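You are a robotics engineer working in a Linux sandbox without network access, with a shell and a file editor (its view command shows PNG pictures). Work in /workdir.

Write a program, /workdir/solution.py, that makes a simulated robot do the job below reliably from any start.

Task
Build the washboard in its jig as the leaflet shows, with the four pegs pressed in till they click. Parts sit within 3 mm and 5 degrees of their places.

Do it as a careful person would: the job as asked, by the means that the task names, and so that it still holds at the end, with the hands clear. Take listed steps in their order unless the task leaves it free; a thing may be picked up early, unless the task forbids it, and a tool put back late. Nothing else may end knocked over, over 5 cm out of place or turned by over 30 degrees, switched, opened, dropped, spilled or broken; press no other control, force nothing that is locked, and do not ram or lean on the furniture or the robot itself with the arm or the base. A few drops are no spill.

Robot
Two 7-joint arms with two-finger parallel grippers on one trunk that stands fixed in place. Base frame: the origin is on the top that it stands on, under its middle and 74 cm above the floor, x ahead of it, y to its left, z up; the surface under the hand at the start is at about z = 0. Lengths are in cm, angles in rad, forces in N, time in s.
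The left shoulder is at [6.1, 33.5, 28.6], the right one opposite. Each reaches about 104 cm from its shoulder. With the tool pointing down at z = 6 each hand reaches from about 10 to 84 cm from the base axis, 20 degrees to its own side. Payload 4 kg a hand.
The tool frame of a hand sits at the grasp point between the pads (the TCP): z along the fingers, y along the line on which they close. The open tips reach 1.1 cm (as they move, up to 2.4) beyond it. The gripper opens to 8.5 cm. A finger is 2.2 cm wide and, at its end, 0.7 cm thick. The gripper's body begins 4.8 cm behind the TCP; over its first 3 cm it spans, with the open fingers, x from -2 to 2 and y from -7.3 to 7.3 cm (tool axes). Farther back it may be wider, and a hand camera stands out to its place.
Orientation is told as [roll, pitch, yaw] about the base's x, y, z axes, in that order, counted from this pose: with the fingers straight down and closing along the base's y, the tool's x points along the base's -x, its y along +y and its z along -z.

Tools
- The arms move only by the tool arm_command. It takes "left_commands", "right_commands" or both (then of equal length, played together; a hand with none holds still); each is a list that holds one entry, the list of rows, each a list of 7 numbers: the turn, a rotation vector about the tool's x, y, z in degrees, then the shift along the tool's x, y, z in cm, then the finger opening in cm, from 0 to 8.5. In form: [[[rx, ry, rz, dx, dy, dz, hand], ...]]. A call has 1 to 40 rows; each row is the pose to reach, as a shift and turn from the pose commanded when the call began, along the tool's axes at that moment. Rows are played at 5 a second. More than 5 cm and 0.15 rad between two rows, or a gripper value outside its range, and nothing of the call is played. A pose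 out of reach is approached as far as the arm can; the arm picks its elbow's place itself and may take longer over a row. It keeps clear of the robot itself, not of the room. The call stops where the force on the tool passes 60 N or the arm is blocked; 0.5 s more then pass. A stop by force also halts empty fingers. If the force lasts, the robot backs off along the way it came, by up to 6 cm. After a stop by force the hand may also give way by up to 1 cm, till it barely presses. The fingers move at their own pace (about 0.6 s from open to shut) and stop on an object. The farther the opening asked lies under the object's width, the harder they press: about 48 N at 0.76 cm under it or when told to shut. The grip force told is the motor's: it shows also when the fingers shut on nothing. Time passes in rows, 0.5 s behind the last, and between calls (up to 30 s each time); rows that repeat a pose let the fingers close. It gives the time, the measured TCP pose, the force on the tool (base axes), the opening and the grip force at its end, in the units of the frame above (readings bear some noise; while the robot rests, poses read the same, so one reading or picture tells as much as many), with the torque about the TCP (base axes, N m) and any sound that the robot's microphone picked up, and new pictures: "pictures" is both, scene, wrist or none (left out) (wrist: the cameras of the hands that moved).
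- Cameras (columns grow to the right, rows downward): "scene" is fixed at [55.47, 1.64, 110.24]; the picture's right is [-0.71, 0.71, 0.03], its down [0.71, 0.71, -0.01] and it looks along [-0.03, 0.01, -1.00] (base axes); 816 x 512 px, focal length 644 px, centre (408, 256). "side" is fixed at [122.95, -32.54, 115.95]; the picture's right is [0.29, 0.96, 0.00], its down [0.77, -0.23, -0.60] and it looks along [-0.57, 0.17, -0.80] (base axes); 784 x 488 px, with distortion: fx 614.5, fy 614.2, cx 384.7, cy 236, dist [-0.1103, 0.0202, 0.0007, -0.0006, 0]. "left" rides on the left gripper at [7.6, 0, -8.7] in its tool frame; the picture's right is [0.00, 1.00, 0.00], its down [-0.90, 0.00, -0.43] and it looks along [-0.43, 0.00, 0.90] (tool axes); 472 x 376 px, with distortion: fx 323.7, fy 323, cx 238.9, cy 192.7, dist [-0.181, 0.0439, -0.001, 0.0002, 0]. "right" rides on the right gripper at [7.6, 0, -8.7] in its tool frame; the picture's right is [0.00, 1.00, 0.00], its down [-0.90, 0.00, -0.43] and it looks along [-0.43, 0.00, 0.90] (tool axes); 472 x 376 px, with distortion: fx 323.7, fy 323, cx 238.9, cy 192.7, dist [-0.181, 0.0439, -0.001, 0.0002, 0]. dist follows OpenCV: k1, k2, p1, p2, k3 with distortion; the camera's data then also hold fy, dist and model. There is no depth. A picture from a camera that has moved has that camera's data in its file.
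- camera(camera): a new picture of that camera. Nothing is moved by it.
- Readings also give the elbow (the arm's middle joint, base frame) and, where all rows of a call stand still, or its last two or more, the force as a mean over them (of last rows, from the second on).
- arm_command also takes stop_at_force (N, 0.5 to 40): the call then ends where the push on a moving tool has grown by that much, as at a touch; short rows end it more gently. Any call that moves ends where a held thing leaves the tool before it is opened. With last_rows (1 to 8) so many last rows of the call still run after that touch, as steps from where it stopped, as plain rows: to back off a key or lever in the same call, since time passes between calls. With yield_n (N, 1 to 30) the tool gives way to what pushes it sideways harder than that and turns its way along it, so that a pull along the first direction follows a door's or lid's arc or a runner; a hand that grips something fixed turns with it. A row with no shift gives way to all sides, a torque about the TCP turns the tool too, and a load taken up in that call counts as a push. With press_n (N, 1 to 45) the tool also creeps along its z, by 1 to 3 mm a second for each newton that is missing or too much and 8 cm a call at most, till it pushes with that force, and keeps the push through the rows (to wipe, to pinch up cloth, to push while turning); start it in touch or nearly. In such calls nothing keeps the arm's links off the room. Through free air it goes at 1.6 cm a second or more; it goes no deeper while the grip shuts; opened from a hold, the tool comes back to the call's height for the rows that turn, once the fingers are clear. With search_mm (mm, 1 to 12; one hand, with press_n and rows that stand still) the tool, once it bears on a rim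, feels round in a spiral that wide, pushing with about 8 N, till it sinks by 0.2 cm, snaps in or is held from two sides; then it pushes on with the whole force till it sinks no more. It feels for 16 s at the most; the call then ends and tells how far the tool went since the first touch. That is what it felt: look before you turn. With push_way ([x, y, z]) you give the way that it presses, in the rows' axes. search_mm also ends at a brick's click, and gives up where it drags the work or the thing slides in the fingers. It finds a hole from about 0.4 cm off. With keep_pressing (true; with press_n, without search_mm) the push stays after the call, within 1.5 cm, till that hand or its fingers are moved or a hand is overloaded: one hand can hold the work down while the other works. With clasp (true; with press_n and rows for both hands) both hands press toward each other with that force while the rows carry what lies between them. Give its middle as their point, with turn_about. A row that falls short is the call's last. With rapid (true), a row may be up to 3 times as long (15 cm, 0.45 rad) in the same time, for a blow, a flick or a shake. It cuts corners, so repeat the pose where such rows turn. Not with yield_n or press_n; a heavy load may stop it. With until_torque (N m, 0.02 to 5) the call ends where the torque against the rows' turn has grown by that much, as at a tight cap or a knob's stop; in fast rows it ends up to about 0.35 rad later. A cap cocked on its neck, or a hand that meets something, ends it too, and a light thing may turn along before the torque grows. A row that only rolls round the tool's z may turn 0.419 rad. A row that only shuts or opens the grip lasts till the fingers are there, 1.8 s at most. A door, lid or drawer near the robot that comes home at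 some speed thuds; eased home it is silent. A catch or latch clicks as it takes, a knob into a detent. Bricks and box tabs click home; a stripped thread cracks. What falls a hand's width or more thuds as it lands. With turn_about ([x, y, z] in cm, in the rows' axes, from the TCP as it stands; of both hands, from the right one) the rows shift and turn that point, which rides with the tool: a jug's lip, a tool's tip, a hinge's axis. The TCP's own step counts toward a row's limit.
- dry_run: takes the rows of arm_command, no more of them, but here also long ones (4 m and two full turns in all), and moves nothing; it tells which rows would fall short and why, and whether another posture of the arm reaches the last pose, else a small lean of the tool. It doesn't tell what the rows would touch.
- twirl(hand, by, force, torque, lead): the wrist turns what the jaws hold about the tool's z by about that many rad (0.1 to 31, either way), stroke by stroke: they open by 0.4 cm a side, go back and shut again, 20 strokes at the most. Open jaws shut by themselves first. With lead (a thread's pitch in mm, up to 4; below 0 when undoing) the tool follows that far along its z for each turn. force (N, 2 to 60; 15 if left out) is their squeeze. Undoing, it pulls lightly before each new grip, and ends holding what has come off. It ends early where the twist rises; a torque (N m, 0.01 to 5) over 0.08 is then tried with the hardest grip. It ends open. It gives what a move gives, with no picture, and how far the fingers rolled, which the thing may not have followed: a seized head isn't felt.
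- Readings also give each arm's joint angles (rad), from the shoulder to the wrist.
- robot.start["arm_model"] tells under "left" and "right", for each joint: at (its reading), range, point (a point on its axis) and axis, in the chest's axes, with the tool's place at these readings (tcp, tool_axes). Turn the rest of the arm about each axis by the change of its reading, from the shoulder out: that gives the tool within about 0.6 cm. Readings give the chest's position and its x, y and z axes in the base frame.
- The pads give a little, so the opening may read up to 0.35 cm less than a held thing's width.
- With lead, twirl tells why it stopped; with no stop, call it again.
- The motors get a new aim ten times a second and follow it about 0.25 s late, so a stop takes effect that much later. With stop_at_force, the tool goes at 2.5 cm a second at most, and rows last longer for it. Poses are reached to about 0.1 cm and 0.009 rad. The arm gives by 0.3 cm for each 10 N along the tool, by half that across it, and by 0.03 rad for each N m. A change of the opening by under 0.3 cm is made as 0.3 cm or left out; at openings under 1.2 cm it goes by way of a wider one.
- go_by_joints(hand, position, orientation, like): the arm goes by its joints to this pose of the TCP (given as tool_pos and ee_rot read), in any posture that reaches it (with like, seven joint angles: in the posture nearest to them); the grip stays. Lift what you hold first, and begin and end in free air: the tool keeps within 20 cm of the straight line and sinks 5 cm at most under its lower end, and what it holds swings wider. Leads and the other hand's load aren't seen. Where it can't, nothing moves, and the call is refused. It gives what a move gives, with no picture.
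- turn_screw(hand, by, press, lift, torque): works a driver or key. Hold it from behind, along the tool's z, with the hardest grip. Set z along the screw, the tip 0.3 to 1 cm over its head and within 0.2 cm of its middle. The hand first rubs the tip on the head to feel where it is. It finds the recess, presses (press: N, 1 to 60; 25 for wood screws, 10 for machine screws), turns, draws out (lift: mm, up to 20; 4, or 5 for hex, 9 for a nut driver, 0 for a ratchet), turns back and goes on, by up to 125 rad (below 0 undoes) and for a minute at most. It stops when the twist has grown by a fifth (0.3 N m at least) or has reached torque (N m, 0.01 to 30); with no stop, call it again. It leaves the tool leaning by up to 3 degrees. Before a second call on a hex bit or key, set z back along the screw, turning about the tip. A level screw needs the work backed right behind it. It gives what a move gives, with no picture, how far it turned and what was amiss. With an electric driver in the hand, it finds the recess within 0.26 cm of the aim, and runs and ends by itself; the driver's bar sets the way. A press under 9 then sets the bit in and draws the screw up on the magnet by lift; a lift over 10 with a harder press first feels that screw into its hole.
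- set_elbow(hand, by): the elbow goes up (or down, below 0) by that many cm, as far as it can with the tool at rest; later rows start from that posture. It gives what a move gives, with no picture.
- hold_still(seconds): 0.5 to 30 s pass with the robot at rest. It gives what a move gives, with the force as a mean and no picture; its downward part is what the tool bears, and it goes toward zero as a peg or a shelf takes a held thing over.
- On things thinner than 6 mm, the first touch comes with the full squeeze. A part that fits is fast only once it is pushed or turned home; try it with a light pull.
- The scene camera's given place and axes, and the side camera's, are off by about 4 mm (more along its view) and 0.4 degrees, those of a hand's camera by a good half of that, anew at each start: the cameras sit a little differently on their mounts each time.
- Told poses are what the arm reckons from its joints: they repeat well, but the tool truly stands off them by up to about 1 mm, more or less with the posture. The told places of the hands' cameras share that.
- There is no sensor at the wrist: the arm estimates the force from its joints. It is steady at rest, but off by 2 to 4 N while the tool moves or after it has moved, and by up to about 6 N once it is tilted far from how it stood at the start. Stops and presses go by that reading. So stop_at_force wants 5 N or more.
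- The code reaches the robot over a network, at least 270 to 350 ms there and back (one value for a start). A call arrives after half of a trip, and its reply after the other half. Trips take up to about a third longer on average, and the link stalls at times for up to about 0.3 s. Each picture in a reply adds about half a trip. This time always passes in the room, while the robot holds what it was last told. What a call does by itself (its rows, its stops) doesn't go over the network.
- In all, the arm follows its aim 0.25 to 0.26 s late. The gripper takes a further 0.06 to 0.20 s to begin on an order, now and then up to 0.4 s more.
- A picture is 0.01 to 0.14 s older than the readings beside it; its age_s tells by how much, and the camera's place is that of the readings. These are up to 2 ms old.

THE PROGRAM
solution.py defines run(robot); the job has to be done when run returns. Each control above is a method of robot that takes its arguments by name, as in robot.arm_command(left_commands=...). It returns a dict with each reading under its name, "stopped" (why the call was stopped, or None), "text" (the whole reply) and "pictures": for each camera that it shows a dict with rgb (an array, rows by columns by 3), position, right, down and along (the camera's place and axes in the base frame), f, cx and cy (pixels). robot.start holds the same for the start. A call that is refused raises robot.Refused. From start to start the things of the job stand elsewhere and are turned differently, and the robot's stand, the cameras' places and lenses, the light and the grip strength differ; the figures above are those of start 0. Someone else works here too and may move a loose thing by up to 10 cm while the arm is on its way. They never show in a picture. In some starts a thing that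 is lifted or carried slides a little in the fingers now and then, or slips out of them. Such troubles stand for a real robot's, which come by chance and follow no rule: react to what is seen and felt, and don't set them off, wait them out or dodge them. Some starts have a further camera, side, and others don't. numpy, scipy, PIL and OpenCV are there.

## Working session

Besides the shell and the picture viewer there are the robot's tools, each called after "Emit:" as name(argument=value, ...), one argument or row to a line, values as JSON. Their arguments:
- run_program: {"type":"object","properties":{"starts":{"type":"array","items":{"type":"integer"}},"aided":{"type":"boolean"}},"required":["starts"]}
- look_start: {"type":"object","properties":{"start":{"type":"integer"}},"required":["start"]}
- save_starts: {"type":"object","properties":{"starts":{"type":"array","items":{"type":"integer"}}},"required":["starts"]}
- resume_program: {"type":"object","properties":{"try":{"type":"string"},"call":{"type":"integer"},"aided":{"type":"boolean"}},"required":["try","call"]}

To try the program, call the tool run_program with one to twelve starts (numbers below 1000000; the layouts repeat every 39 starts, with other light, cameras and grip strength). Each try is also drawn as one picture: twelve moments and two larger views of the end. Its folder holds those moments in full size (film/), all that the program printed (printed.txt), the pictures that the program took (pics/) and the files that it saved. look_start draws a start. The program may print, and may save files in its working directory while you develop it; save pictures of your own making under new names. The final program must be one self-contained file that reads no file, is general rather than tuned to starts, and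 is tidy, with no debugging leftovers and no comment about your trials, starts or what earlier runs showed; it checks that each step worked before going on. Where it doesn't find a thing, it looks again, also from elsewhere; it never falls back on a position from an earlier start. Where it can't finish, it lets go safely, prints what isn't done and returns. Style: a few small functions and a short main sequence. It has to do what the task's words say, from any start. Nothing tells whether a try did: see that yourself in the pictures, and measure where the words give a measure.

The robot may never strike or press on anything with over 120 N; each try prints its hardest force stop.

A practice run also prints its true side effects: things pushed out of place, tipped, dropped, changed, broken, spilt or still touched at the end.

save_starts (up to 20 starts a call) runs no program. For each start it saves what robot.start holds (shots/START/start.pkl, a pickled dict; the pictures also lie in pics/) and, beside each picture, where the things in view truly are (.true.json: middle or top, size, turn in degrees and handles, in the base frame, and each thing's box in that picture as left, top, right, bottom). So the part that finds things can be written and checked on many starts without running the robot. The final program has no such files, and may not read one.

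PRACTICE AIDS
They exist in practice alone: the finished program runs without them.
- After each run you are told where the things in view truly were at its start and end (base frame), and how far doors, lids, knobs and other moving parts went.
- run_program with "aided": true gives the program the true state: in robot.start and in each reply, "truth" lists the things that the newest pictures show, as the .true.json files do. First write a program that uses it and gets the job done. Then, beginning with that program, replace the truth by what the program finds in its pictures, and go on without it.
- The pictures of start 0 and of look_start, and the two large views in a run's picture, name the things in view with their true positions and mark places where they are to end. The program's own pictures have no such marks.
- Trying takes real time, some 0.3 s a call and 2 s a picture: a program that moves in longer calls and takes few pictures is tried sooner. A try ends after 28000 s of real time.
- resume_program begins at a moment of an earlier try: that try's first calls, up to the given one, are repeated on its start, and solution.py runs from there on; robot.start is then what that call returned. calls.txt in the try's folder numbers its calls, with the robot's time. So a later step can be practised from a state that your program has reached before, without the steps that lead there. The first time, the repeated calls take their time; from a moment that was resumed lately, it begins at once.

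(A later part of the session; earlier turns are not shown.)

```bash
cd /workdir && ls && wc -l src/*.py dev/*.py
```

```text
__pycache__
ba1.py
build.sh
dev
kin.py
lib0.py
mont.py
offline.py
padfit.py
pics
resume.sh
runs
shots
showfit.py
smoke.py
solution.py
src
src_old1
start0
t_board.py
t_ck.py
t_find.py
t_leaf.py
t_pads.py
t_probe.py
t_scan.py
t_stock.py
tr.py
v
vis0.py
  136 src/10_geometry.py
  192 src/20_shapes.py
  175 src/30_camera.py
  221 src/40_arm.py
  127 src/50_find.py
  113 src/60_bench.py
  230 src/70_work.py
   79 src/80_pegs.py
   79 src/90_main.py
   33 dev/aided.py
   11 dev/collect.py
  110 dev/log.py
    9 dev/mockhooks.py
    8 dev/probe1.py
   13 dev/probe2.py
 1536 total
```

```bash
cd /workdir && cat src/0*.py src/10_geometry.py src/20_shapes.py src/30_camera.py
```

```text
"""Builds the washboard in its jig: leg, four rails, two boards, second leg, four pegs.

Lengths are in cm and angles in rad. A pose is a 4 x 4 matrix in the base frame, unless it is
said to be in another. Parts are found in the pictures of the hand cameras, and measured by laying
the edges of their known shapes on those in the picture: before the grasp, in the hand, and in place.
"""
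from itertools import product

import cv2
import numpy as np
from numpy.linalg import inv, norm
from scipy.spatial.transform import Rotation

# ---------------------------------------------------------------- sizes of the kit

JIG_TOP = 1.0                        # the floor of the jig; its x runs from HEAD to FEET
MORTISES = (-15.2, -8.0, -3.0, 10.5)  # along a leg, from its middle
RAIL_BODY, RAIL_END = 6.5, 8.4       # from a rail's middle to its shoulders and to its ends
BOARD_HALF_HEIGHT = 6.45
PEG_HEAD, PEG_SHANK, PEG_HALF = 0.95, 0.28, 1.2   # two radii, and the length of head and of shank
TRAY_TOP = 0.8                       # the parts are laid out on trays
HOLDERS = (-9.6, -3.2, 3.2, 9.6)     # along the rail tray, from its middle
BOARDS = ("head board", "ribbed panel")
WIDTHS = {"leg": 3.2, "rail": 2.4, "head board": 0.6, "ribbed panel": 0.6, "peg": 2 * PEG_HEAD}   # between the fingers
UP = np.array([0.0, 0.0, 1.0])


class Stuck(Exception):
    """A step did not work out."""


# ---------------------------------------------------------------- poses


def frame(position=(0, 0, 0), axes=np.eye(3)):
    pose = np.eye(4)
    pose[:3, :3], pose[:3, 3] = axes, position
    return pose


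def shift(x=0.0, y=0.0, z=0.0):
    return frame((x, y, z))


def turn(x=0.0, y=0.0, z=0.0):
    return frame(axes=Rotation.from_rotvec([x, y, z]).as_matrix())


def twist(six):
    return shift(*six[:3]) @ turn(*six[3:])


def untwist(pose):
    return np.r_[pose[:3, 3], Rotation.from_matrix(pose[:3, :3]).as_rotvec()]


def level(x, y, z, yaw):
    return shift(x, y, z) @ turn(z=yaw)


def heading(pose):
    return np.arctan2(pose[1, 0], pose[0, 0])


def apply(pose, points):
    return np.asarray(points) @ pose[:3, :3].T + pose[:3, 3]


def distance(a, b):
    return norm(a[:3, 3] - b[:3, 3])


def wrap(angle):
    return (angle + np.pi) % (2 * np.pi) - np.pi


def swing(start, end):
    """The rotation vector of the least turn that takes one direction to another."""
    axis = np.cross(start, end)
    if norm(axis) < 1e-9:
        return np.array([np.pi * (start @ end < 0), 0, 0])
    return axis / norm(axis) * np.arctan2(norm(axis), start @ end)


def line(start, end, step, turn_step=0.12):
    """Evenly spaced poses after start, up to end."""
    change = untwist(inv(start) @ end)
    count = int(max(1, np.ceil(norm(change[:3]) / step), np.ceil(norm(change[3:]) / turn_step)))
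    return [start @ twist(change * k / count) for k in range(1, count + 1)]


def box(middle, half):
    return frame(middle), np.array(half, float)


def placed(pose, boxes):
    return [(pose @ place, half) for place, half in boxes]


def box_points(boxes, spacing=1.5):
    """Points that fill the boxes."""
    grids = [apply(place, list(product(*(np.linspace(-size, size, int(2 * size / spacing) + 2) for size in half))))
             for place, half in boxes]
    return np.concatenate([np.zeros((0, 3)), *grids])


def beyond(points, place, half):
    """How far each point is from a box; below 0 inside it."""
    x, y, z = np.moveaxis(np.abs((points - place[:3, 3]) @ place[:3, :3]) - half, -1, 0)
    outside = np.sqrt(np.maximum(x, 0) ** 2 + np.maximum(y, 0) ** 2 + np.maximum(z, 0) ** 2)
    return outside + np.minimum(np.maximum(np.maximum(x, y), z), 0)


def gaps(centres, radii, boxes, enough=2.0):
    """For each row of balls: how near it comes to the boxes, up to a gap that is enough."""
    nearest, middles = np.full(len(centres), enough), centres.mean(1)
    sizes = (norm(centres - middles[:, None], axis=2) + radii).max(1)
    for one in boxes:
        near = beyond(middles, *one) < sizes + nearest
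        if near.any():
            nearest[near] = np.minimum(nearest[near], (beyond(centres[near], *one) - radii).min(1))
    return nearest


def hidden(eye, points, boxes):
    """Which points have a box between them and the eye."""
    blocked = np.zeros(len(points), bool)
    for place, half in boxes:
        start = (eye - place[:3, 3]) @ place[:3, :3]
        rays = (points - eye) @ place[:3, :3] + 1e-12
        near, far = (0.01 - half - start) / rays, (half - 0.01 - start) / rays
        enter, leave = np.minimum(near, far).max(1), np.maximum(near, far).min(1)
        blocked |= (enter < leave) & (enter < 1) & (leave > 0)
    return blocked


# ---------------------------------------------------------------- shapes


class Shape:
    """Boxes that stand for a thing, and points on its edges, each with the edge's direction and darker side."""

    def __init__(self, *boxes):
        self.boxes = list(boxes)
        self.edges = np.zeros((0, 3, 3))

    def add(self, points, along, darker=(0, 0, 0)):
        self.edges = np.r_[self.edges, np.stack(np.broadcast_arrays(points, along, darker), axis=1)]

    def line(self, start, end, count, darker=(0, 0, 0)):
        along = np.subtract(end, start)
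        self.add(np.linspace(start, end, count + 2)[1:-1], along / norm(along), darker)

    def rectangle(self, middle, half_x, half_y, counts, dark_inside=0):
        x, y, z = middle
        for side in (-1, 1):
            dark = -side * dark_inside
            self.line((x - half_x, y + side * half_y, z), (x + half_x, y + side * half_y, z), counts[0], (0, dark, 0))
            self.line((x + side * half_x, y - half_y, z), (x + side * half_x, y + half_y, z), counts[1], (dark, 0, 0))

    def circle(self, z, radius, count, dark_inside=0):
        angles = np.linspace(0, 2 * np.pi, count, endpoint=False)
        outward = np.c_[np.cos(angles), np.sin(angles), np.zeros(count)]
        self.add(radius * outward + z * UP, np.cross(UP, outward), -dark_inside * outward)

    def seen_from(self, eye):
        return self.edges


class Plate(Shape):
    """A plate on the table, known by its outline."""

    def __init__(self, half_x, half_y, top, dark, *boxes):
        super().__init__(box((0, 0, top / 2), (half_x, half_y, top / 2)), *boxes)
        self.dark = dark
        self.rectangle((0, 0, top), half_x, half_y, (int(2.5 * half_x) + 5, int(2.5 * half_y) + 5), dark_inside=1)

    def seen_from(self, eye):
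        edges = self.edges.copy()
        edges[np.sum((eye - edges[:, 0]) * edges[:, 2], axis=1) < 0, 0, 2] = 0
        edges[:, 2] *= self.dark
        return edges


class Board(Shape):
    """Upright, with its faces toward y; known by its outline and, if it has ribs, by their ends."""

    def __init__(self, half_width, bevel, ribs=0):
        super().__init__(box((0, 0, 0), (half_width - 0.1, 0.1, BOARD_HALF_HEIGHT - 0.1)))
        self.core, self.bevel, self.ribs = np.array([half_width, 0.3, BOARD_HALF_HEIGHT]) - bevel, bevel, ribs
        rate = np.pi * ribs / half_width
        for x, side in product(np.linspace(-half_width, half_width, 4 * ribs + 1)[1:-1], (-1, 1)):
            along = np.array([1, -side * 0.09 * rate * np.sin(rate * x), 0])
            self.add([(x, side * (0.21 + 0.09 * np.cos(rate * x)), BOARD_HALF_HEIGHT)], along / norm(along))

    def seen_from(self, eye):
        shape = Shape()
        for axis, signs in product(range(3), product((-1, 1), repeat=2)):
            out, along = np.insert(signs, axis, 0), np.eye(3)[axis]
            middle = out * self.core
            faces = np.sum(out * (eye - middle) > 0)
            normal = np.cross(along, eye - middle) if faces == 1 else out
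            middle = middle + self.bevel * normal / norm(normal) * np.sign(normal @ out)
            if (faces == 1 or (faces == 2 and axis == 1)) and (axis > 0 or (out[2] > 0 and not self.ribs)):
                shape.line(middle - along * self.core, middle + along * self.core, 6 if axis == 1 else 16)
        return np.r_[self.edges, shape.edges]


class Peg(Shape):
    """Head up, with its neck at the origin; known by its outline."""

    def __init__(self):
        heads = [(turn(z=yaw) @ shift(z=PEG_HALF / 2), np.array([0.88, 0.37, PEG_HALF / 2]))
                 for yaw in np.arange(4) * np.pi / 4]
        super().__init__(*heads, box((0, 0, -PEG_HALF / 2), (PEG_SHANK, PEG_SHANK, PEG_HALF / 2)))

    @staticmethod
    def holds(points, spare=0.0):
        radius = np.where(points[..., 2] > -spare, PEG_HEAD, PEG_SHANK)
        return (np.abs(points[..., 2]) < PEG_HALF + spare) & (norm(points[..., :2], axis=-1) < radius + spare)

    def seen_from(self, eye):
        shape = Shape()
        for radius, end, count in ((PEG_HEAD, PEG_HALF, 32), (PEG_SHANK, -PEG_HALF, 16)):
            shape.circle(end, radius - 0.02, count)
            for side in (-1, 1):
                angle = np.arctan2(eye[1], eye[0]) + side * np.arccos(min(1, radius / norm(eye[:2])))
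                edge = radius * np.array([np.cos(angle), np.sin(angle), 0])
                shape.line(edge, edge + end * UP, 8)
        shape.circle(0, PEG_HEAD - 0.02, 32)
        points = shape.edges[:, 0]
        shape.edges[:, 2] = np.where(points[:, 2:] < 0, -0.5, 0.5) * PEG_HALF * UP - points
        rays = (eye - points) / norm(eye - points, axis=1, keepdims=True)
        depths = np.linspace(-2.5, 2.5, 51)[:, None, None]
        return shape.edges[~self.holds(points + depths * rays, -0.04).any(0)]


def jig_shape():
    stops = [box((x, y, 1.5), (1.5, 0.4, 0.5)) for x in (-11.6, 13.5) for y in (-2.15, 2.15)]
    ends = [box((x, 0, 1.5), (0.4, 1.5, 0.5)) for x in (-17.55, 17.55)]
    return Plate(19, 4, JIG_TOP, True, *stops, *ends)


def leg_shape():
    cuts = np.reshape([-17, *np.add.outer(MORTISES, (-0.675, 0.675)).ravel(), 17], (-1, 2))
    shape = Shape(*(box((0, y, 0), (17, 0.41, 1)) for y in (-1.19, 1.19)),
                  *(box(((a + b) / 2, 0, 0), ((b - a) / 2, 1, 1)) for a, b in cuts))
    shape.rectangle((0, 0, 1), 17, 1.6, (44, 5))
    for x in MORTISES:
        shape.rectangle((x, 0, 1), 0.675, 0.775, (5, 5), dark_inside=1)
    return shape


def rail_shape():
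    """Upright, with its grooves facing along x."""
    side, lip, tenon_x, tenon_y = 1.185, 0.38, 0.6, 0.7
    cheeks = [box((0, k * (side + lip) / 2, 0), (side, (side - lip) / 2, RAIL_BODY)) for k in (-1, 1)]
    shape = Shape(box((0, 0, 0), (tenon_x, tenon_y, RAIL_END - 0.05)), *cheeks)
    for i, j in product((-1, 1), repeat=2):
        shape.line((i * side, j * side, -RAIL_BODY), (i * side, j * side, RAIL_BODY), 14)
        shape.line((i * side, j * lip, -RAIL_BODY), (i * side, j * lip, RAIL_BODY), 14, darker=(0, -j, 0))
        shape.line((-side, i * side, j * RAIL_BODY), (side, i * side, j * RAIL_BODY), 6)
        for k in (-1, 1):
            shape.line((i * side, j * lip, k * RAIL_BODY), (i * side, j * side, k * RAIL_BODY), 3)
            shape.line((i * tenon_x, j * tenon_y, k * RAIL_BODY), (i * tenon_x, j * tenon_y, k * RAIL_END), 3)
    for k in (-1, 1):
        shape.circle(k * RAIL_END, 0.295, 16, dark_inside=1)
    return shape


def hole_shape():
    """The hole in the end of a tenon."""
    shape = Shape()
    shape.circle(0, 0.295, 24, dark_inside=1)
    return shape


def rail_tray_shape():
    holders = [box((x, y, top / 2), (half, half, top / 2))
               for x, half, top in ((-3.2, 1.6, 2.9), (3.6, 1.1, 2.2)) for y in HOLDERS]
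    return Plate(6.5, 12, TRAY_TOP, False, *holders)


def leaflet_shape():
    """A sheet that leans toward y over its base plate."""
    sheet = shift(0, -2.9, 13.3) @ turn(x=-0.47), np.array([21.5, 0.8, 15.0])
    return Plate(21, 9.65, 0.3, False, sheet, box((0, 3, 9), (14, 5.5, 9)))


def pad_shape():
    """The pads of the open fingers, in the tool's frame."""
    shape = Shape()
    for k in (-1, 1):
        shape.line((1.125, k * 4.39, -2.5), (1.125, k * 4.39, 0.6), 12, darker=(0, -k, 0))
        shape.line((1.125, k * 4.9, -2.5), (1.125, k * 4.9, -0.2), 10, darker=(0, k, 0))
        shape.line((1.125, k * 4.4, -2.74), (1.125, k * 4.9, -2.74), 4)
        shape.line((-1.125, k * 4.275, -2.5), (-1.125, k * 4.275, 0.6), 12, darker=(0, k, 0))
        shape.line((-0.7, k * 4.275, 1.06), (0.6, k * 4.275, 1.06), 6, darker=(0, 0, -1))
    return shape


PADS = pad_shape()
SHAPES = {"jig": jig_shape(), "leg": leg_shape(), "rail": rail_shape(), "peg": Peg(), "hole": hole_shape(),
          "head board": Board(2.95, 0.14), "ribbed panel": Board(6.1, 0.02, ribs=14),
          "rail tray": rail_tray_shape(), "leg tray": Plate(18.5, 6, TRAY_TOP, False), "leaflet": leaflet_shape()}
FLAT = (0.5, 0.5, 0.01, 0.0003, 0.0003, 0.06)   # how far a thing may be from where it was seen, along and about its axes
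SPREADS = {"leg": (0.5, 0.5, 0.2, 0.1, 0.01, 0.06), "rail": (0.5, 0.5, 0.01, 0.01, 0.01, 0.2),
           "peg": (0.4, 0.4, 0.4, 0.2, 0.2, 0.001),
           "head board": (0.5, 0.5, 0.01, 0.03, 0.0003, 0.1), "ribbed panel": (0.5, 0.5, 0.01, 0.03, 0.0003, 0.1)}


class Thing:
    """Something on the table, where it was last seen."""

    def __init__(self, kind, pose):
        self.kind, self.pose = kind, pose
        self.shape = SHAPES[kind]
        self.source = pose      # where it was last picked up
        self.built = False      # whether it is in its place in the washboard

    @property
    def spread(self):
        return np.array(FLAT if self.built else SPREADS.get(self.kind, FLAT))

    def boxes(self):
        return placed(self.pose, self.shape.boxes)


# ---------------------------------------------------------------- pictures


class View:
    """A picture, the camera that took it, and the boxes of the fingers in it."""

    def __init__(self, picture, mount=np.eye(4), tool=None, fingers=()):
        self.rgb = cv2.GaussianBlur(picture["rgb"].astype(np.float32), (0, 0), 0.6)
        axes = np.array([picture["right"], picture["down"], picture["along"]]).T
        self.told = frame(picture["position"], Rotation.from_matrix(axes).as_matrix())
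        self.pose = self.told @ mount
        self.focal = np.array([picture["f"], picture.get("fy", picture["f"])])
        self.centre = np.array([picture["cx"], picture["cy"]])
        self.distortion = np.array(picture.get("dist", np.zeros(5)), float)
        self.tool, self.fingers = tool, list(fingers)

    @property
    def eye(self):
        return self.pose[:3, 3]

    def lens(self, points):
        """The pixels of points that are given in the camera's frame."""
        depth = np.maximum(points[..., 2], norm(points[..., :2], axis=-1) / 3 + 0.01)
        x, y = points[..., 0] / depth, points[..., 1] / depth
        k1, k2, p1, p2, k3 = self.distortion
        r = np.minimum(x * x + y * y, 2)
        gain = 1 + r * (k1 + r * (k2 + r * k3))
        bent = [x * gain + 2 * p1 * x * y + p2 * (r + 2 * x * x), y * gain + p1 * (r + 2 * y * y) + 2 * p2 * x * y]
        return np.stack(bent, axis=-1) * self.focal + self.centre

    def pixels(self, points):
        return self.lens(apply(inv(self.pose), points))

    def rays(self, pixels):
        lens = np.array([[self.focal[0], 0, self.centre[0]], [0, self.focal[1], self.centre[1]], [0, 0, 1]])
        flat = cv2.undistortPoints(np.reshape(pixels, (-1, 1, 2)).astype(float), lens, self.distortion)[:, 0]
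        return np.c_[flat, np.ones(len(flat))] @ self.pose[:3, :3].T

    def on_plane(self, pixels, z):
        rays = self.rays(pixels)
        return self.eye + rays * (z - self.eye[2]) / rays[:, 2:]

    def shows(self, points, boxes=()):
        """Which points lie in the picture and behind neither a finger nor one of the boxes."""
        pixels = self.pixels(points)
        inside = ((pixels > 3) & (pixels < np.array(self.rgb.shape[1::-1]) - 4)).all(1)
        inside[inside] = ~hidden(self.eye, points[inside], [*self.fingers, *boxes])
        return inside

    def tinted(self, tint, boxes):
        """A weighted sum of the log colours, less its wider mean; NaN on the picture's rim, the fingers and the boxes."""
        clear = np.pad(np.ones(np.subtract(self.rgb.shape[:2], 2), np.float32), 1)
        for one in [*self.fingers, *boxes]:
            cv2.fillConvexPoly(clear, cv2.convexHull(self.pixels(box_points([one], 4)).astype(np.int32)), 0)
        tinted = np.log(self.rgb + 8) @ np.float32(tint)
        mean = cv2.blur(tinted * clear, (151, 151)) / (cv2.blur(clear, (151, 151)) + 1e-6)
        return np.where(clear > 0, tinted - mean, np.nan)


def sample(image, pixels):
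    """The image at pixels, which come as an array of rows by columns by 2."""
    pixels = pixels.astype(np.float32)
    return cv2.remap(image, pixels[..., 0], pixels[..., 1], cv2.INTER_CUBIC, borderMode=cv2.BORDER_REPLICATE)


def nearest_edges(view, edges, pose, reach):
    """For edges at a pose in the camera's frame: the nearby edges of the picture, their normals and weights."""
    pixels = view.lens(apply(pose, edges[:, 0]))
    along, darker = (view.lens(apply(pose, edges[:, 0] + 0.01 * edges[:, k])) - pixels for k in (1, 2))
    along /= norm(along, axis=1, keepdims=True) + 1e-12
    normals = along[:, ::-1] * [1, -1]
    offsets = np.arange(-reach - 1.5, reach + 1.6, 0.5)
    across = pixels[:, None] + offsets[:, None] * normals[:, None]
    colours = np.mean([sample(view.rgb, across + k * along[:, None]) for k in (-1.5, 0, 1.5)], axis=0)
    change = colours[:, 2:] - colours[:, :-2]
    grey = change.mean(2)
    strength = np.sqrt(grey ** 2 + 3 * change.var(2))
    strength[np.sum(darker * normals, axis=1)[:, None] * grey > 0] = 0
    before, here, after, offsets = strength[:, :-2], strength[:, 1:-1], strength[:, 2:], offsets[2:-2]
    score = np.sqrt(here) * ((here > before) & (here >= after)) * np.exp(-0.5 * (offsets / reach) ** 2)
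    best = np.arange(len(edges)), score.argmax(1)
    found = score[best] > 0
    bend = np.minimum(before[best] - 2 * here[best] + after[best], -1e-6)
    offset = offsets[best[1]] + found * 0.25 * (before[best] - after[best]) / bend
    return pixels + offset[:, None] * normals, normals, found * np.clip((here[best] - 1.5) / 8, 0, 1)


def align(sightings, poses_for, spread, start=None, reaches=(8, 4, 2, 2)):
    """Find the numbers that lay edges on those of the pictures.

    sightings are pairs of a view and edges; poses_for(numbers) gives the pose of each in its
    camera's frame; spread is how far from 0 each number is likely to be. Returns the numbers and,
    for each, the share of the edge points that tell of it and lie on an edge of the picture.
    """
    spread = np.array(spread, float)
    numbers = np.zeros(len(spread)) if start is None else np.array(start, float)
    for reach in reaches:
        found = [nearest_edges(view, edges, pose, reach) for (view, edges), pose in zip(sightings, poses_for(numbers))]
        pixels, normals, weights = (np.concatenate(part) for part in zip(*found))

        def misses(guess):
            drawn = [view.lens(apply(pose, edges[:, 0])) for (view, edges), pose in zip(sightings, poses_for(guess))]
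            return np.sum((np.concatenate(drawn) - pixels) * normals, axis=1)

        miss = misses(numbers)
        slopes = np.array([misses(numbers + 1e-3 * nudge) - miss for nudge in np.diag(spread)]).T / 1e-3
        step = np.zeros(len(spread))
        for scale in np.geomspace(reach / 2, max(0.35, reach / 8), 8):
            weighted = slopes.T * 4 * weights / (1 + ((miss + slopes @ step) / scale) ** 2) ** 2
            step = -np.linalg.solve(weighted @ slopes + np.eye(len(step)), weighted @ miss + numbers / spread)
        numbers = numbers + step * spread
    agrees = (np.abs(miss + slopes @ step) < 0.8) * np.minimum(1, 3 * weights)
    return numbers, agrees @ slopes ** 2 / (np.sum(slopes ** 2, axis=0) + 1e-9)


def sighting(view, thing, pose, boxes):
    """The view and those edges of the thing that it shows, if the thing is at this pose."""
    edges = thing.shape.seen_from(apply(inv(pose), view.eye))
    return view, edges[view.shows(apply(pose, edges[:, 0]), [*boxes, *placed(pose, thing.shape.boxes)])]


def fit(views, thing, spread, boxes=(), pivot=None, start=np.zeros(6), reaches=(8, 4, 2, 2)):
    """The thing's pose near its last one, and how well the pictures bear it out, from 0 to 1.

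    spread is how far it may have shifted along and turned about the axes of pivot, or its own.
    """
    pivot = thing.pose if pivot is None else pivot
    rest = inv(pivot) @ thing.pose
    for stage in (reaches[:1], reaches[1:]):
        sightings = [sighting(view, thing, pivot @ twist(start) @ rest, boxes) for view in views]
        sightings = [(view, edges) for view, edges in sightings if len(edges) >= 12]
        if not sightings:
            return thing.pose, 0.0
        cameras = [inv(view.pose) @ pivot for view, _ in sightings]

        def poses_for(six):
            moved = twist(six) @ rest
            return [camera @ moved for camera in cameras]

        start, support = align(sightings, poses_for, spread, start, stage)
    return pivot @ twist(start) @ rest, support[:3][np.array(spread[:3]) >= 0.5 * max(spread[:3])].min()


def refit(views, thing, spread, boxes, pivot=None, starts=()):
    """Like fit, but it looks farther off only if the pictures do not clearly show the thing near its last pose."""
    fits = [fit(views, thing, np.divide(spread, 3), boxes, pivot, reaches=(2.5, 2, 2))]
    if fits[0][1] < 0.65:
        fits += [fit(views, thing, spread, boxes, pivot, np.array(start, float)) for start in (np.zeros(6), *starts)]
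    pose, support = max(fits, key=lambda result: result[1])
    return (pose, support) if support > fits[0][1] + 0.1 else fits[0]


def calibrate(arm, views, things):
    """Find how the hand's camera sits, from its own finger pads and from things that several views show."""
    def poses(numbers):
        return [thing.pose @ twist(six) for thing, six in zip(things, numbers[6:].reshape(-1, 6))]

    def in_cameras(numbers):
        mount, moved = twist(numbers[:6]), poses(numbers)
        return [inv(arm.camera @ mount), *(inv(view.told @ mount) @ moved[k] for view, k in pairs)]

    pads = View(arm.robot.start["pictures"][arm.hand]), PADS.edges
    boxes = [one for thing in things for one in thing.boxes()]
    spread = np.concatenate([[0.25] * 3, [0.005] * 3, *(thing.spread for thing in things)])
    numbers = np.r_[untwist(arm.mount), np.zeros(6 * len(things))]
    pairs = list(product(views, range(len(things))))
    for reaches in ((5, 3), (2, 2)) if things else ((16, 12, 8, 4, 2, 2),):
        seen = {(view, k): sighting(view, things[k], poses(numbers)[k], boxes) for view, k in pairs}
        pairs = [pair for pair in pairs if len(seen[pair][1]) >= 12]
        numbers, _ = align([pads, *(seen[pair] for pair in pairs)], in_cameras, spread, numbers, reaches)
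        arm.mount = twist(numbers[:6])
        for view in views:
            view.pose = view.told @ arm.mount

cat: 'src/0*.py': No such file or directory
```

```bash
cd /workdir && cat src/40_arm.py src/50_find.py
```

```text
# ---------------------------------------------------------------- arms

DOWN = frame(axes=np.diag([-1.0, 1.0, -1.0]))   # the tool at roll, pitch and yaw 0
OPEN = 8.5
CARRY = 8.0                                     # loads go this high over the table, in case they slide in the fingers


def tip_reach(opening):
    """How far the finger tips reach beyond the TCP."""
    return np.interp(opening, [0, 2.5, 4.5, 6.5, 8.5], [2.4, 2.33, 2.12, 1.72, 1.1])


def finger_boxes(opening):
    """What the fingers hide from the hand's camera, in the tool's frame."""
    tip, half = tip_reach(opening), opening / 2
    return [box((0, side * y, z), size) for side in (-1, 1) for y, z, size in (
        (half + 0.35, tip - 1.9, (1.15, 0.45, 2.0)), (half + 1.0, tip - 2.3, (0.95, 0.45, 1.8)),
        (half + 1.9, tip - 5.6, (1.9, 1.9, 2.1)))]


def hand_balls(opening):
    """Balls (x, y, z, radius) that stand for the fingers and for the rest of the hand, in the tool's frame."""
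    tip, half = tip_reach(opening), opening / 2
    finger = [(x, half + y, tip - z, 0.04) for x in np.linspace(-1.1, 1.1, 5)
              for y, z in ((0, 0), (0.7, 0), (0, 0.7), (1.3, 0.7), (0, 1.5), (1.3, 1.5))]
    finger += [(x, half + 0.65, tip - z, 0.7) for x in (-0.5, 0.5) for z in (2.2, 3.2)]
    finger += [(x, y, z, 1.0) for x in (-0.8, 0.8) for y, z in (
        (half + 1.0, tip - 4.5), (half + 2.2, tip - 4.8), (3.2 + 0.7 * half, tip - 6.5), (5.4 + 0.25 * half, -6.8))]
    body = [(0, 0, -6.9, 2.1), (-4.2, 0, -10, 2.6), (8, 0, -10, 2.5), (6, -2.5, -15, 3), (6, 2.5, -15, 3)]
    body += [(0, 0, -z, 4.3 if z < 20 else 5.5) for z in (11, 15, 19, 23, 27, 31)]
    return np.r_[finger, np.multiply(finger, [1, -1, 1, 1])], np.array(body)


class Arm:
    """One arm: its readings, its reach and its plain moves."""

    def __init__(self, robot, hand):
        self.robot, self.hand, self.reply = robot, hand, robot.start
        self.aim, self.opening = self.pose, OPEN
        self.camera = inv(self.pose) @ View(robot.start["pictures"][hand]).told
        self.mount = np.eye(4)               # the camera's true pose in its told one
        self.load, self.hold = None, None    # what is in the hand, and its pose in the tool's frame
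        model = robot.start["arm_model"][hand]
        shoulder, elbow, wrist = np.array(model["point"])[[1, 3, 5]]
        self.shoulder = shoulder + robot.start["chest position"]
        self.lengths = norm(elbow - shoulder), norm(wrist - elbow), norm(model["tcp"] - wrist)
        self.signs, turned = [], np.eye(3)
        for axis, angle in zip(model["axis"], model["at"]):
            straight = turned.T @ axis
            self.signs.append(np.sign(straight.sum()))
            turned = turned @ turn(*straight * angle)[:3, :3]

    def reading(self, name):
        return self.reply[f"{self.hand}_{name}"]

    @property
    def pose(self):
        return frame(self.reading("tool_pos"), Rotation.from_euler("xyz", self.reading("ee_rot")).as_matrix()) @ DOWN

    @property
    def gap(self):
        return self.reading("finger_gap")

    def posture(self, poses):
        """For an array of tool poses, with the elbow up: joint angles, elbow, wrist, and room left in the joints."""
        upper, fore, hand = self.lengths
        wrist = poses[:, :3, 3] - hand * poses[:, :3, 2]
        out = wrist - self.shoulder
        span, bearing = norm(out, axis=1), np.arctan2(out[:, 1], out[:, 0])
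        bend = np.arccos(np.clip((span ** 2 - upper ** 2 - fore ** 2) / (2 * upper * fore), -1, 1))
        lean = np.arccos(out[:, 2] / span) - np.arctan2(fore * np.sin(bend), upper + fore * np.cos(bend))
        elbow = self.shoulder + Rotation.from_euler("ZY", np.c_[bearing, lean]).apply(upper * UP)
        rest = Rotation.from_euler("ZY", np.c_[bearing, lean + bend]).inv().as_matrix() @ poses[:, :3, :3]
        roll, flex = np.arctan2(rest[:, 1, 2], rest[:, 0, 2]), np.arccos(np.clip(rest[:, 2, 2], -1, 1))
        spin = np.arctan2(-rest[:, 2, 1], rest[:, 2, 0])
        room = np.min([(upper + fore - 0.9 - span) / 10, (span - 30) / 10, 1.9 - np.abs(roll),
                       flex - 0.35, 1.97 - flex, 2.8 - np.abs(spin)], axis=0)
        return np.c_[bearing, lean, 0 * lean, bend, roll, flex, spin] * self.signs, elbow, wrist, room

    def drawn_in(self, poses):
        """The poses, with those beyond the arm's reach moved level toward the shoulder."""
        upper, fore, hand = self.lengths
        out = poses[:, :3, 3] - hand * poses[:, :3, 2] - self.shoulder
        radius = norm(out[:, :2], axis=1)
        limit = np.sqrt(np.maximum((upper + fore - 1.0) ** 2 - out[:, 2] ** 2, 1)) - 0.6 * np.maximum(out[:, 2] - 27, 0)
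        poses = poses.copy()
        poses[:, :2, 3] -= out[:, :2] * np.maximum(0, 1 - limit / radius)[:, None]
        return poses

    def raised(self, pose, by):
        return self.drawn_in((shift(z=by) @ pose)[None])[0]

    def clearance(self, poses, opening, boxes, carried=np.zeros((0, 3))):
        """For an array of tool poses: how near hand, arm and carried points come to the boxes."""
        _, elbow, wrist, _ = self.posture(poses)
        links = np.stack([elbow + (end - elbow) * k for end in (wrist, self.shoulder) for k in (0.2, 0.4, 0.6, 0.8)], 1)
        free = gaps(links, 5, boxes)
        for balls in filter(len, (*hand_balls(opening), np.pad(carried, ((0, 0), (0, 1))))):
            centres = balls[:, :3] @ poses[:, :3, :3].transpose(0, 2, 1) + poses[:, None, :3, 3]
            free = np.minimum(free, gaps(centres, balls[:, 3], boxes))
        return free

    def play(self, poses, **options):
        """Run through the poses; True if nothing stopped the arm."""
        for first in range(0, len(poses), 24):
            changes = [untwist(inv(self.aim) @ pose) for pose in poses[first:first + 24]]
            rows = [[*np.degrees(six[3:]).tolist(), *six[:3].tolist(), float(self.opening)] for six in changes]
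            self.reply = self.robot.arm_command(**{f"{self.hand}_commands": [rows]}, **options)
            done = not self.reply["stopped"] and "out of reach" not in self.reply["text"]
            self.aim = poses[first:first + 24][-1] if done and "press_n" not in options else self.pose
            if self.load:
                self.load.pose = self.pose @ self.hold
                if self.gap < min(0.7, WIDTHS[self.load.kind] / 2):
                    lost, self.load = self.load, None
                    raise Stuck(f"the {lost.kind} slipped out of the hand")
            if not done:
                return False
        return True

    def arrive(self, poses):
        """Run through poses in free air, and learn from where the arm ends how its aim lies."""
        if not self.play([*poses, poses[-1]]):
            raise Stuck(f"the {self.hand} arm was stopped on its way: {self.reply['stopped'] or 'out of reach'}")
        error = untwist(inv(self.aim) @ self.pose)
        self.aim = self.aim @ twist(error * (1 if norm(error[:3]) > 0.2 else 0.4))

    def go(self, pose, step=2.5):
        self.arrive(line(self.aim, pose, step))

    def load_boxes(self):
        return placed(self.hold, self.load.shape.boxes) if self.load else []

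    def way_to(self, pose, boxes):
        return route(self, self.aim, pose, boxes, max(self.gap, self.opening), self.load_boxes())

    def travel(self, pose, boxes):
        poses = self.way_to(pose, boxes)
        if poses is None:
            raise Stuck(f"the {self.hand} arm has no free way")
        self.arrive(poses)

    def feel(self, pose, force, step=0.12):
        """Move gently to the pose; True if it met no such force."""
        return self.play(line(self.aim, pose, step), stop_at_force=force)

    def settle(self, pose, tips):
        """Hover at the pose, with the tips (points in the tool's frame) as exactly over their places as may be.

        The arm leaves out very small steps, so each correction is made by way of a larger one.
        """
        places, aim = apply(pose, tips), pose
        about = frame(places.mean(0))
        levers = np.cross(UP, places - places.mean(0))
        for tolerance in np.linspace(0.02, 0.05, 7):
            if not self.play([*line(self.aim, about @ level(0, 0, 0.5, 0.03) @ inv(about) @ aim, 2), aim, aim]):
                raise Stuck(f"the {self.hand} arm was stopped over its place")
            miss = (places - apply(self.pose, tips)) * [1, 1, 0]
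            if norm(miss, axis=1).max() < tolerance:
                return
            yaw = np.sum(levers * miss) / (np.sum(levers ** 2) + 20)
            aim = about @ level(*0.7 * miss.mean(0), 0.7 * yaw) @ inv(about) @ aim

    def set_opening(self, opening):
        self.opening = opening
        self.play([self.aim] * 3)

    def go_by_joints(self, pose):
        angles = Rotation.from_matrix((pose @ DOWN)[:3, :3]).as_euler("xyz")
        self.reply = self.robot.go_by_joints(hand=self.hand, position=pose[:3, 3].tolist(), orientation=angles.tolist(),
                                             like=self.posture(pose[None])[0][0].tolist())
        self.aim = self.pose

    def look(self, at_load=False):
        picture = self.robot.camera(camera=self.hand)["pictures"][self.hand]
        tool = View(picture).told @ inv(self.camera)
        in_front = [*finger_boxes(self.gap), *([] if at_load else self.load_boxes())]
        return View(picture, self.mount, tool, placed(tool, in_front))

    def looking_at(self, point, axes, away):
        """The tool pose with these axes that has the point in the middle of the picture, so far away."""
        camera = frame(axes=axes[:3, :3]) @ self.camera
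        return frame(point - away * camera[:3, 2] - camera[:3, 3], axes[:3, :3])


def lean_and_yaw(pose):
    lean = swing(-UP, pose[:3, 2])
    return lean, heading(turn(*-lean) @ pose @ DOWN)


def arch(start, end, height, winding):
    """Poses that rise to a height, cross over while they turn the given way round, and come down."""
    (lean, yaw), (end_lean, end_yaw) = lean_and_yaw(start), lean_and_yaw(end)
    spin = wrap(end_yaw - yaw) + 2 * np.pi * winding
    top, end_top = shift(z=height - start[2, 3]) @ start, shift(z=height - end[2, 3]) @ end
    count = int(max(distance(top, end_top) / 2.5, (abs(spin) + norm(end_lean - lean)) / 0.13)) + 1
    across = [frame(top[:3, 3] + k * (end_top - top)[:3, 3]) @ turn(*lean + k * (end_lean - lean))
              @ turn(z=yaw + k * spin) @ DOWN for k in np.linspace(0, 1, count + 1)[1:]]
    return np.array([*line(start, top, 2.5), *across, *line(end_top, end, 2.5)])


def route(arm, start, end, boxes, opening, load=()):
    """A free way from one tool pose to another, as low as may be; None if there is none.

    load is the boxes of what the hand carries, in the tool's frame.
    """
    carried = box_points(load)
    lowest = max(start[2, 3], end[2, 3])
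    if len(carried) and norm((end - start)[:2, 3]) > 9:
        lowest = max(lowest, start[2, 3] + CARRY - apply(start, carried)[:, 2].min())
    spin = wrap(lean_and_yaw(end)[1] - lean_and_yaw(start)[1])
    for margin, height, winding in product((1.5, 0.5), np.arange(lowest, max(lowest, 42) + 1, 3), (0, -np.sign(spin))):
        poses = arm.drawn_in(arch(start, end, height, winding))
        poses[-1] = end
        if arm.posture(poses)[3].min() < min(0, arm.posture(start[None])[3][0]) - 0.1:
            continue
        from_ends = np.minimum(*(norm(poses[:, :3, 3] - pose[:3, 3], axis=1) for pose in (start, end)))
        if np.all(arm.clearance(poses, opening, boxes, carried) > np.minimum(margin, 0.25 * from_ends - 0.3)):
            return [pose for a, b in zip([start, *poses], poses) for pose in line(a, b, 4.5, 0.14)]
    return None


# ---------------------------------------------------------------- finding things

WHOLE_TABLE = (45, -5), (40, 50)                # its middle and half its size
CELL = 1 / 3                                    # of the maps that things are looked for in
DARK, RED, GREY, PALE = (-1, 0, 0), (1, -1, 0), (-1, 0, 1), (-1, 1, 0)   # weights of log red, green and blue


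def ring(inner, outer, z, counts, x=0.0, y=0.0):
    """Pairs of points, one on an inner and one on an outer rectangle."""
    pairs = []
    for side in (-1, 1):
        pairs += [((x + k, y + side * inner[1], z), (x + k, y + side * outer[1], z))
                  for k in np.linspace(-inner[0], inner[0], counts[0] + 2)[1:-1]]
        pairs += [((x + side * inner[0], y + k, z), (x + side * outer[0], y + k, z))
                  for k in np.linspace(-inner[1], inner[1], counts[1] + 2)[1:-1]]
    return pairs


def cue(tint, contrast, share, *pairs):
    """In each pair of points the first has more of the tint, by about the contrast, in this share of the views."""
    return tint, contrast, share, np.concatenate(pairs).astype(float)


LABELS = [((x, 3, 1), (x, -3, 1)) for x in (-16.8, -16, -15.2, -14.4, 14.8, 15.6, 16.4, 17.2)]
LOOKS = {   # for each kind: the height of its frame, how many turns to try, and its cues
    "jig": (0, 180, cue(DARK, 0.5, 0.5, ring((18.2, 3.2), (19.8, 4.8), 0.5, (10, 4)), LABELS)),
    "leg": (1.8, 240, cue(DARK, 0.9, 0.5, *(ring((0.2, 0.25), (1.15, 1.2), 2.8, (1, 1), x) for x in MORTISES))),
    "head board": (7.3, 72, cue(RED, 0.4, 0.5, *(ring((2.4, 0), (3.8, 2.5), z, (3, 1)) for z in (5, 9, 13)))),
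    "leaflet": (0, 90, cue(GREY, 0.4, 0.8, ring((19.5, 8.2), (22.5, 11.2), 0, (8, 4)),
                           *(ring((19.5, 0), (23, 6), z, (counts, 1), y=z / 2 - 9.4) for z, counts in ((8, 0), (16, 0), (24, 6))))),
    "ribbed panel": (7.3, 72, cue(GREY, 0.3, 0.8, *(ring((5.5, 0), (7, 2.5), z, (4, 1)) for z in (5, 9, 13)))),
    "rail": (9.4, 1, cue(DARK, 0.7, 0.6, ring((0, 0), (0.55, 0.55), 17.8, (1, 1))),
             cue(RED, 0.15, 0.9, *(ring((0.3, 0.3), (2.6, 2.6), z, (1, 1)) for z in (5, 10, 15)))),
    "rail tray": (0, 120, cue(PALE, 0.1, 0.5, ring((5.9, 11.4), (7.1, 12.6), 0.6, (6, 10)))),
    "leg tray": (0, 120, cue(PALE, 0.1, 0.5, ring((17.9, 5.4), (19.1, 6.6), 0.6, (14, 5)))),
}


def tint_map(views, tinted, points, share):
    """The tint that a share of the views has at a grid of points; NaN where none shows them."""
    layers = np.sort([sample(image, view.pixels(points)) for view, image in zip(views, tinted)], axis=0)
    rank = np.maximum(np.isfinite(layers).sum(0, keepdims=True) - 1, 0) * (1 - share)
    return np.mean([np.take_along_axis(layers, k.astype(int), 0)[0] for k in (rank, rank + 0.5)], axis=0)


def scan(views, looks, middle, half, known, count):
    """The level poses in a rectangle of the table that best have these looks, with their scores from 0 to 1."""
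    height, turns, *cues = looks
    yaws = np.arange(turns) * 2 * np.pi / turns
    corner, (rows, columns) = np.subtract(middle, half), (int(2 * size / CELL) for size in half)
    scores = np.zeros((turns, rows, columns), np.float32)
    for tint, contrast, share, pairs in cues:
        margin = int(norm(pairs[..., :2], axis=-1).max() / CELL) + 2
        ground = corner + CELL * (np.dstack(np.indices((rows + 2 * margin, columns + 2 * margin))) - margin)
        tinted = [view.tinted(tint, known) / contrast for view in views]
        for z in np.unique(pairs[..., 2]):
            plane = tint_map(views, tinted, np.dstack([ground, np.full(ground.shape[:2], z)]), share)
            for yaw, score in zip(yaws, scores):
                for ends in np.rint(apply(turn(z=yaw), pairs[pairs[:, 0, 2] == z])[..., :2] / CELL).astype(int) + margin:
                    more, less = (plane[i:i + rows, j:j + columns] for i, j in ends)
                    score += np.fmin(np.fmax(more - less, 0), 1) / (len(pairs) * len(cues))
    best = scores.max(0)
    peaks = sorted(np.argwhere(best == cv2.dilate(best, np.ones((9, 9)))).tolist(), key=lambda peak: -best[tuple(peak)])
    return [(level(*corner + CELL * np.array([i, j]), height, yaws[scores[:, i, j].argmax()]), best[i, j])
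            for i, j in peaks[:count]]


SWAYS = [(0, y + 6.5 * lean, 0, lean, 0, yaw)
         for y, lean, yaw in product((-1.2, 0, 1.2), (-0.04, 0.04), (-0.15, 0, 0.15))]
TRIES = {   # for each kind: the least merit of a find, and the changes of a pose to start a fit from
    "jig": (0.25, []), "leg": (0.4, [(0, 0, -0.3, -0.25, 0, 0), (0, 0, -0.3, 0.25, 0, 0), (0, 0, -0.8, 0, 0, 0)]),
    "rail tray": (0.18, []), "leg tray": (0.15, []), "leaflet": (0.15, [(0, y, 0, 0, 0, 0) for y in (-1.5, 1.5)]),
    "rail": (0.22, [(0, 0, 0, 0, 0, k * np.pi / 6) for k in range(1, 6)]),
    "head board": (0.25, SWAYS), "ribbed panel": (0.18, [*SWAYS, (0.87, 0, 0, 0, 0, 0), (-0.87, 0, 0, 0, 0, 0)]),
}


def best_fit(views, kind, pose, boxes):
    """The best of the fits that start at the pose and around it."""
    things = [Thing(kind, pose @ twist(np.array(change, float))) for change in (np.zeros(6), *TRIES[kind][1])]
    return max((fit(views, thing, thing.spread, boxes) for thing in things), key=lambda result: result[1])


def dark_spots(views, known):
    """Places on the table where the head of a peg may be, the likeliest first."""
    spots = []
    for z in (0.9, 1.8, 2.8):
        looks = z, 1, cue(DARK, 0.8, 0.6, ring((0.45, 0.45), (1.9, 1.9), z, (2, 2)))
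        spots += scan(views, looks, *WHOLE_TABLE, known, 12)
    return [pose[:3, 3] for pose, score in sorted(spots, key=lambda spot: -spot[1]) if score > 0.3]


def upright_frame(pose):
    """The same peg's pose with its y axis level, and set plumb if it nearly is."""
    axis = pose[:3, 2]
    slant = np.arccos(np.clip(axis[2], -1, 1))
    if min(slant, np.pi - slant) < 0.15:
        slant = np.pi * round(slant / np.pi)
    head = apply(pose, PEG_HALF / 2 * UP)
    return frame(head) @ turn(z=np.arctan2(axis[1], axis[0])) @ turn(y=slant) @ shift(z=-PEG_HALF / 2)


def peg_at(views, head, boxes):
    """The pose of a peg whose head is near this point, and how well the pictures bear it out."""
    slants = [turn(z=yaw) @ turn(y=np.pi / 2) for yaw in np.arange(12) * np.pi / 6] + [np.eye(4), turn(y=np.pi)]
    pose, support = frame(head) @ shift(z=-PEG_HALF / 2), 0
    for _ in range(2):
        head = frame(apply(pose, PEG_HALF / 2 * UP))
        pegs = [Thing("peg", head @ slant @ shift(z=-PEG_HALF / 2)) for slant in slants]
        fits = [fit(views, peg, peg.spread, boxes, reaches=(12, 6, 3, 2)) for peg in pegs]
        pose, support = max([(pose, support), *fits], key=lambda result: result[1])
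    return upright_frame(pose), support


def find(views, kind, middle, half, known):
    """The things of a kind in a rectangle of the table, the surest first."""
    finds = []
    for rough, score in scan(views, LOOKS[kind], middle, half, known, 10):
        pose, support = best_fit(views, kind, rough, known)
        finds.append((score * support, Thing(kind, pose)))
    things = []
    for merit, thing in sorted(finds, key=lambda pair: -pair[0]):
        if merit > TRIES[kind][0] and all(distance(thing.pose, other.pose) > 2.2 for other in things):
            things.append(thing)
    return things
```

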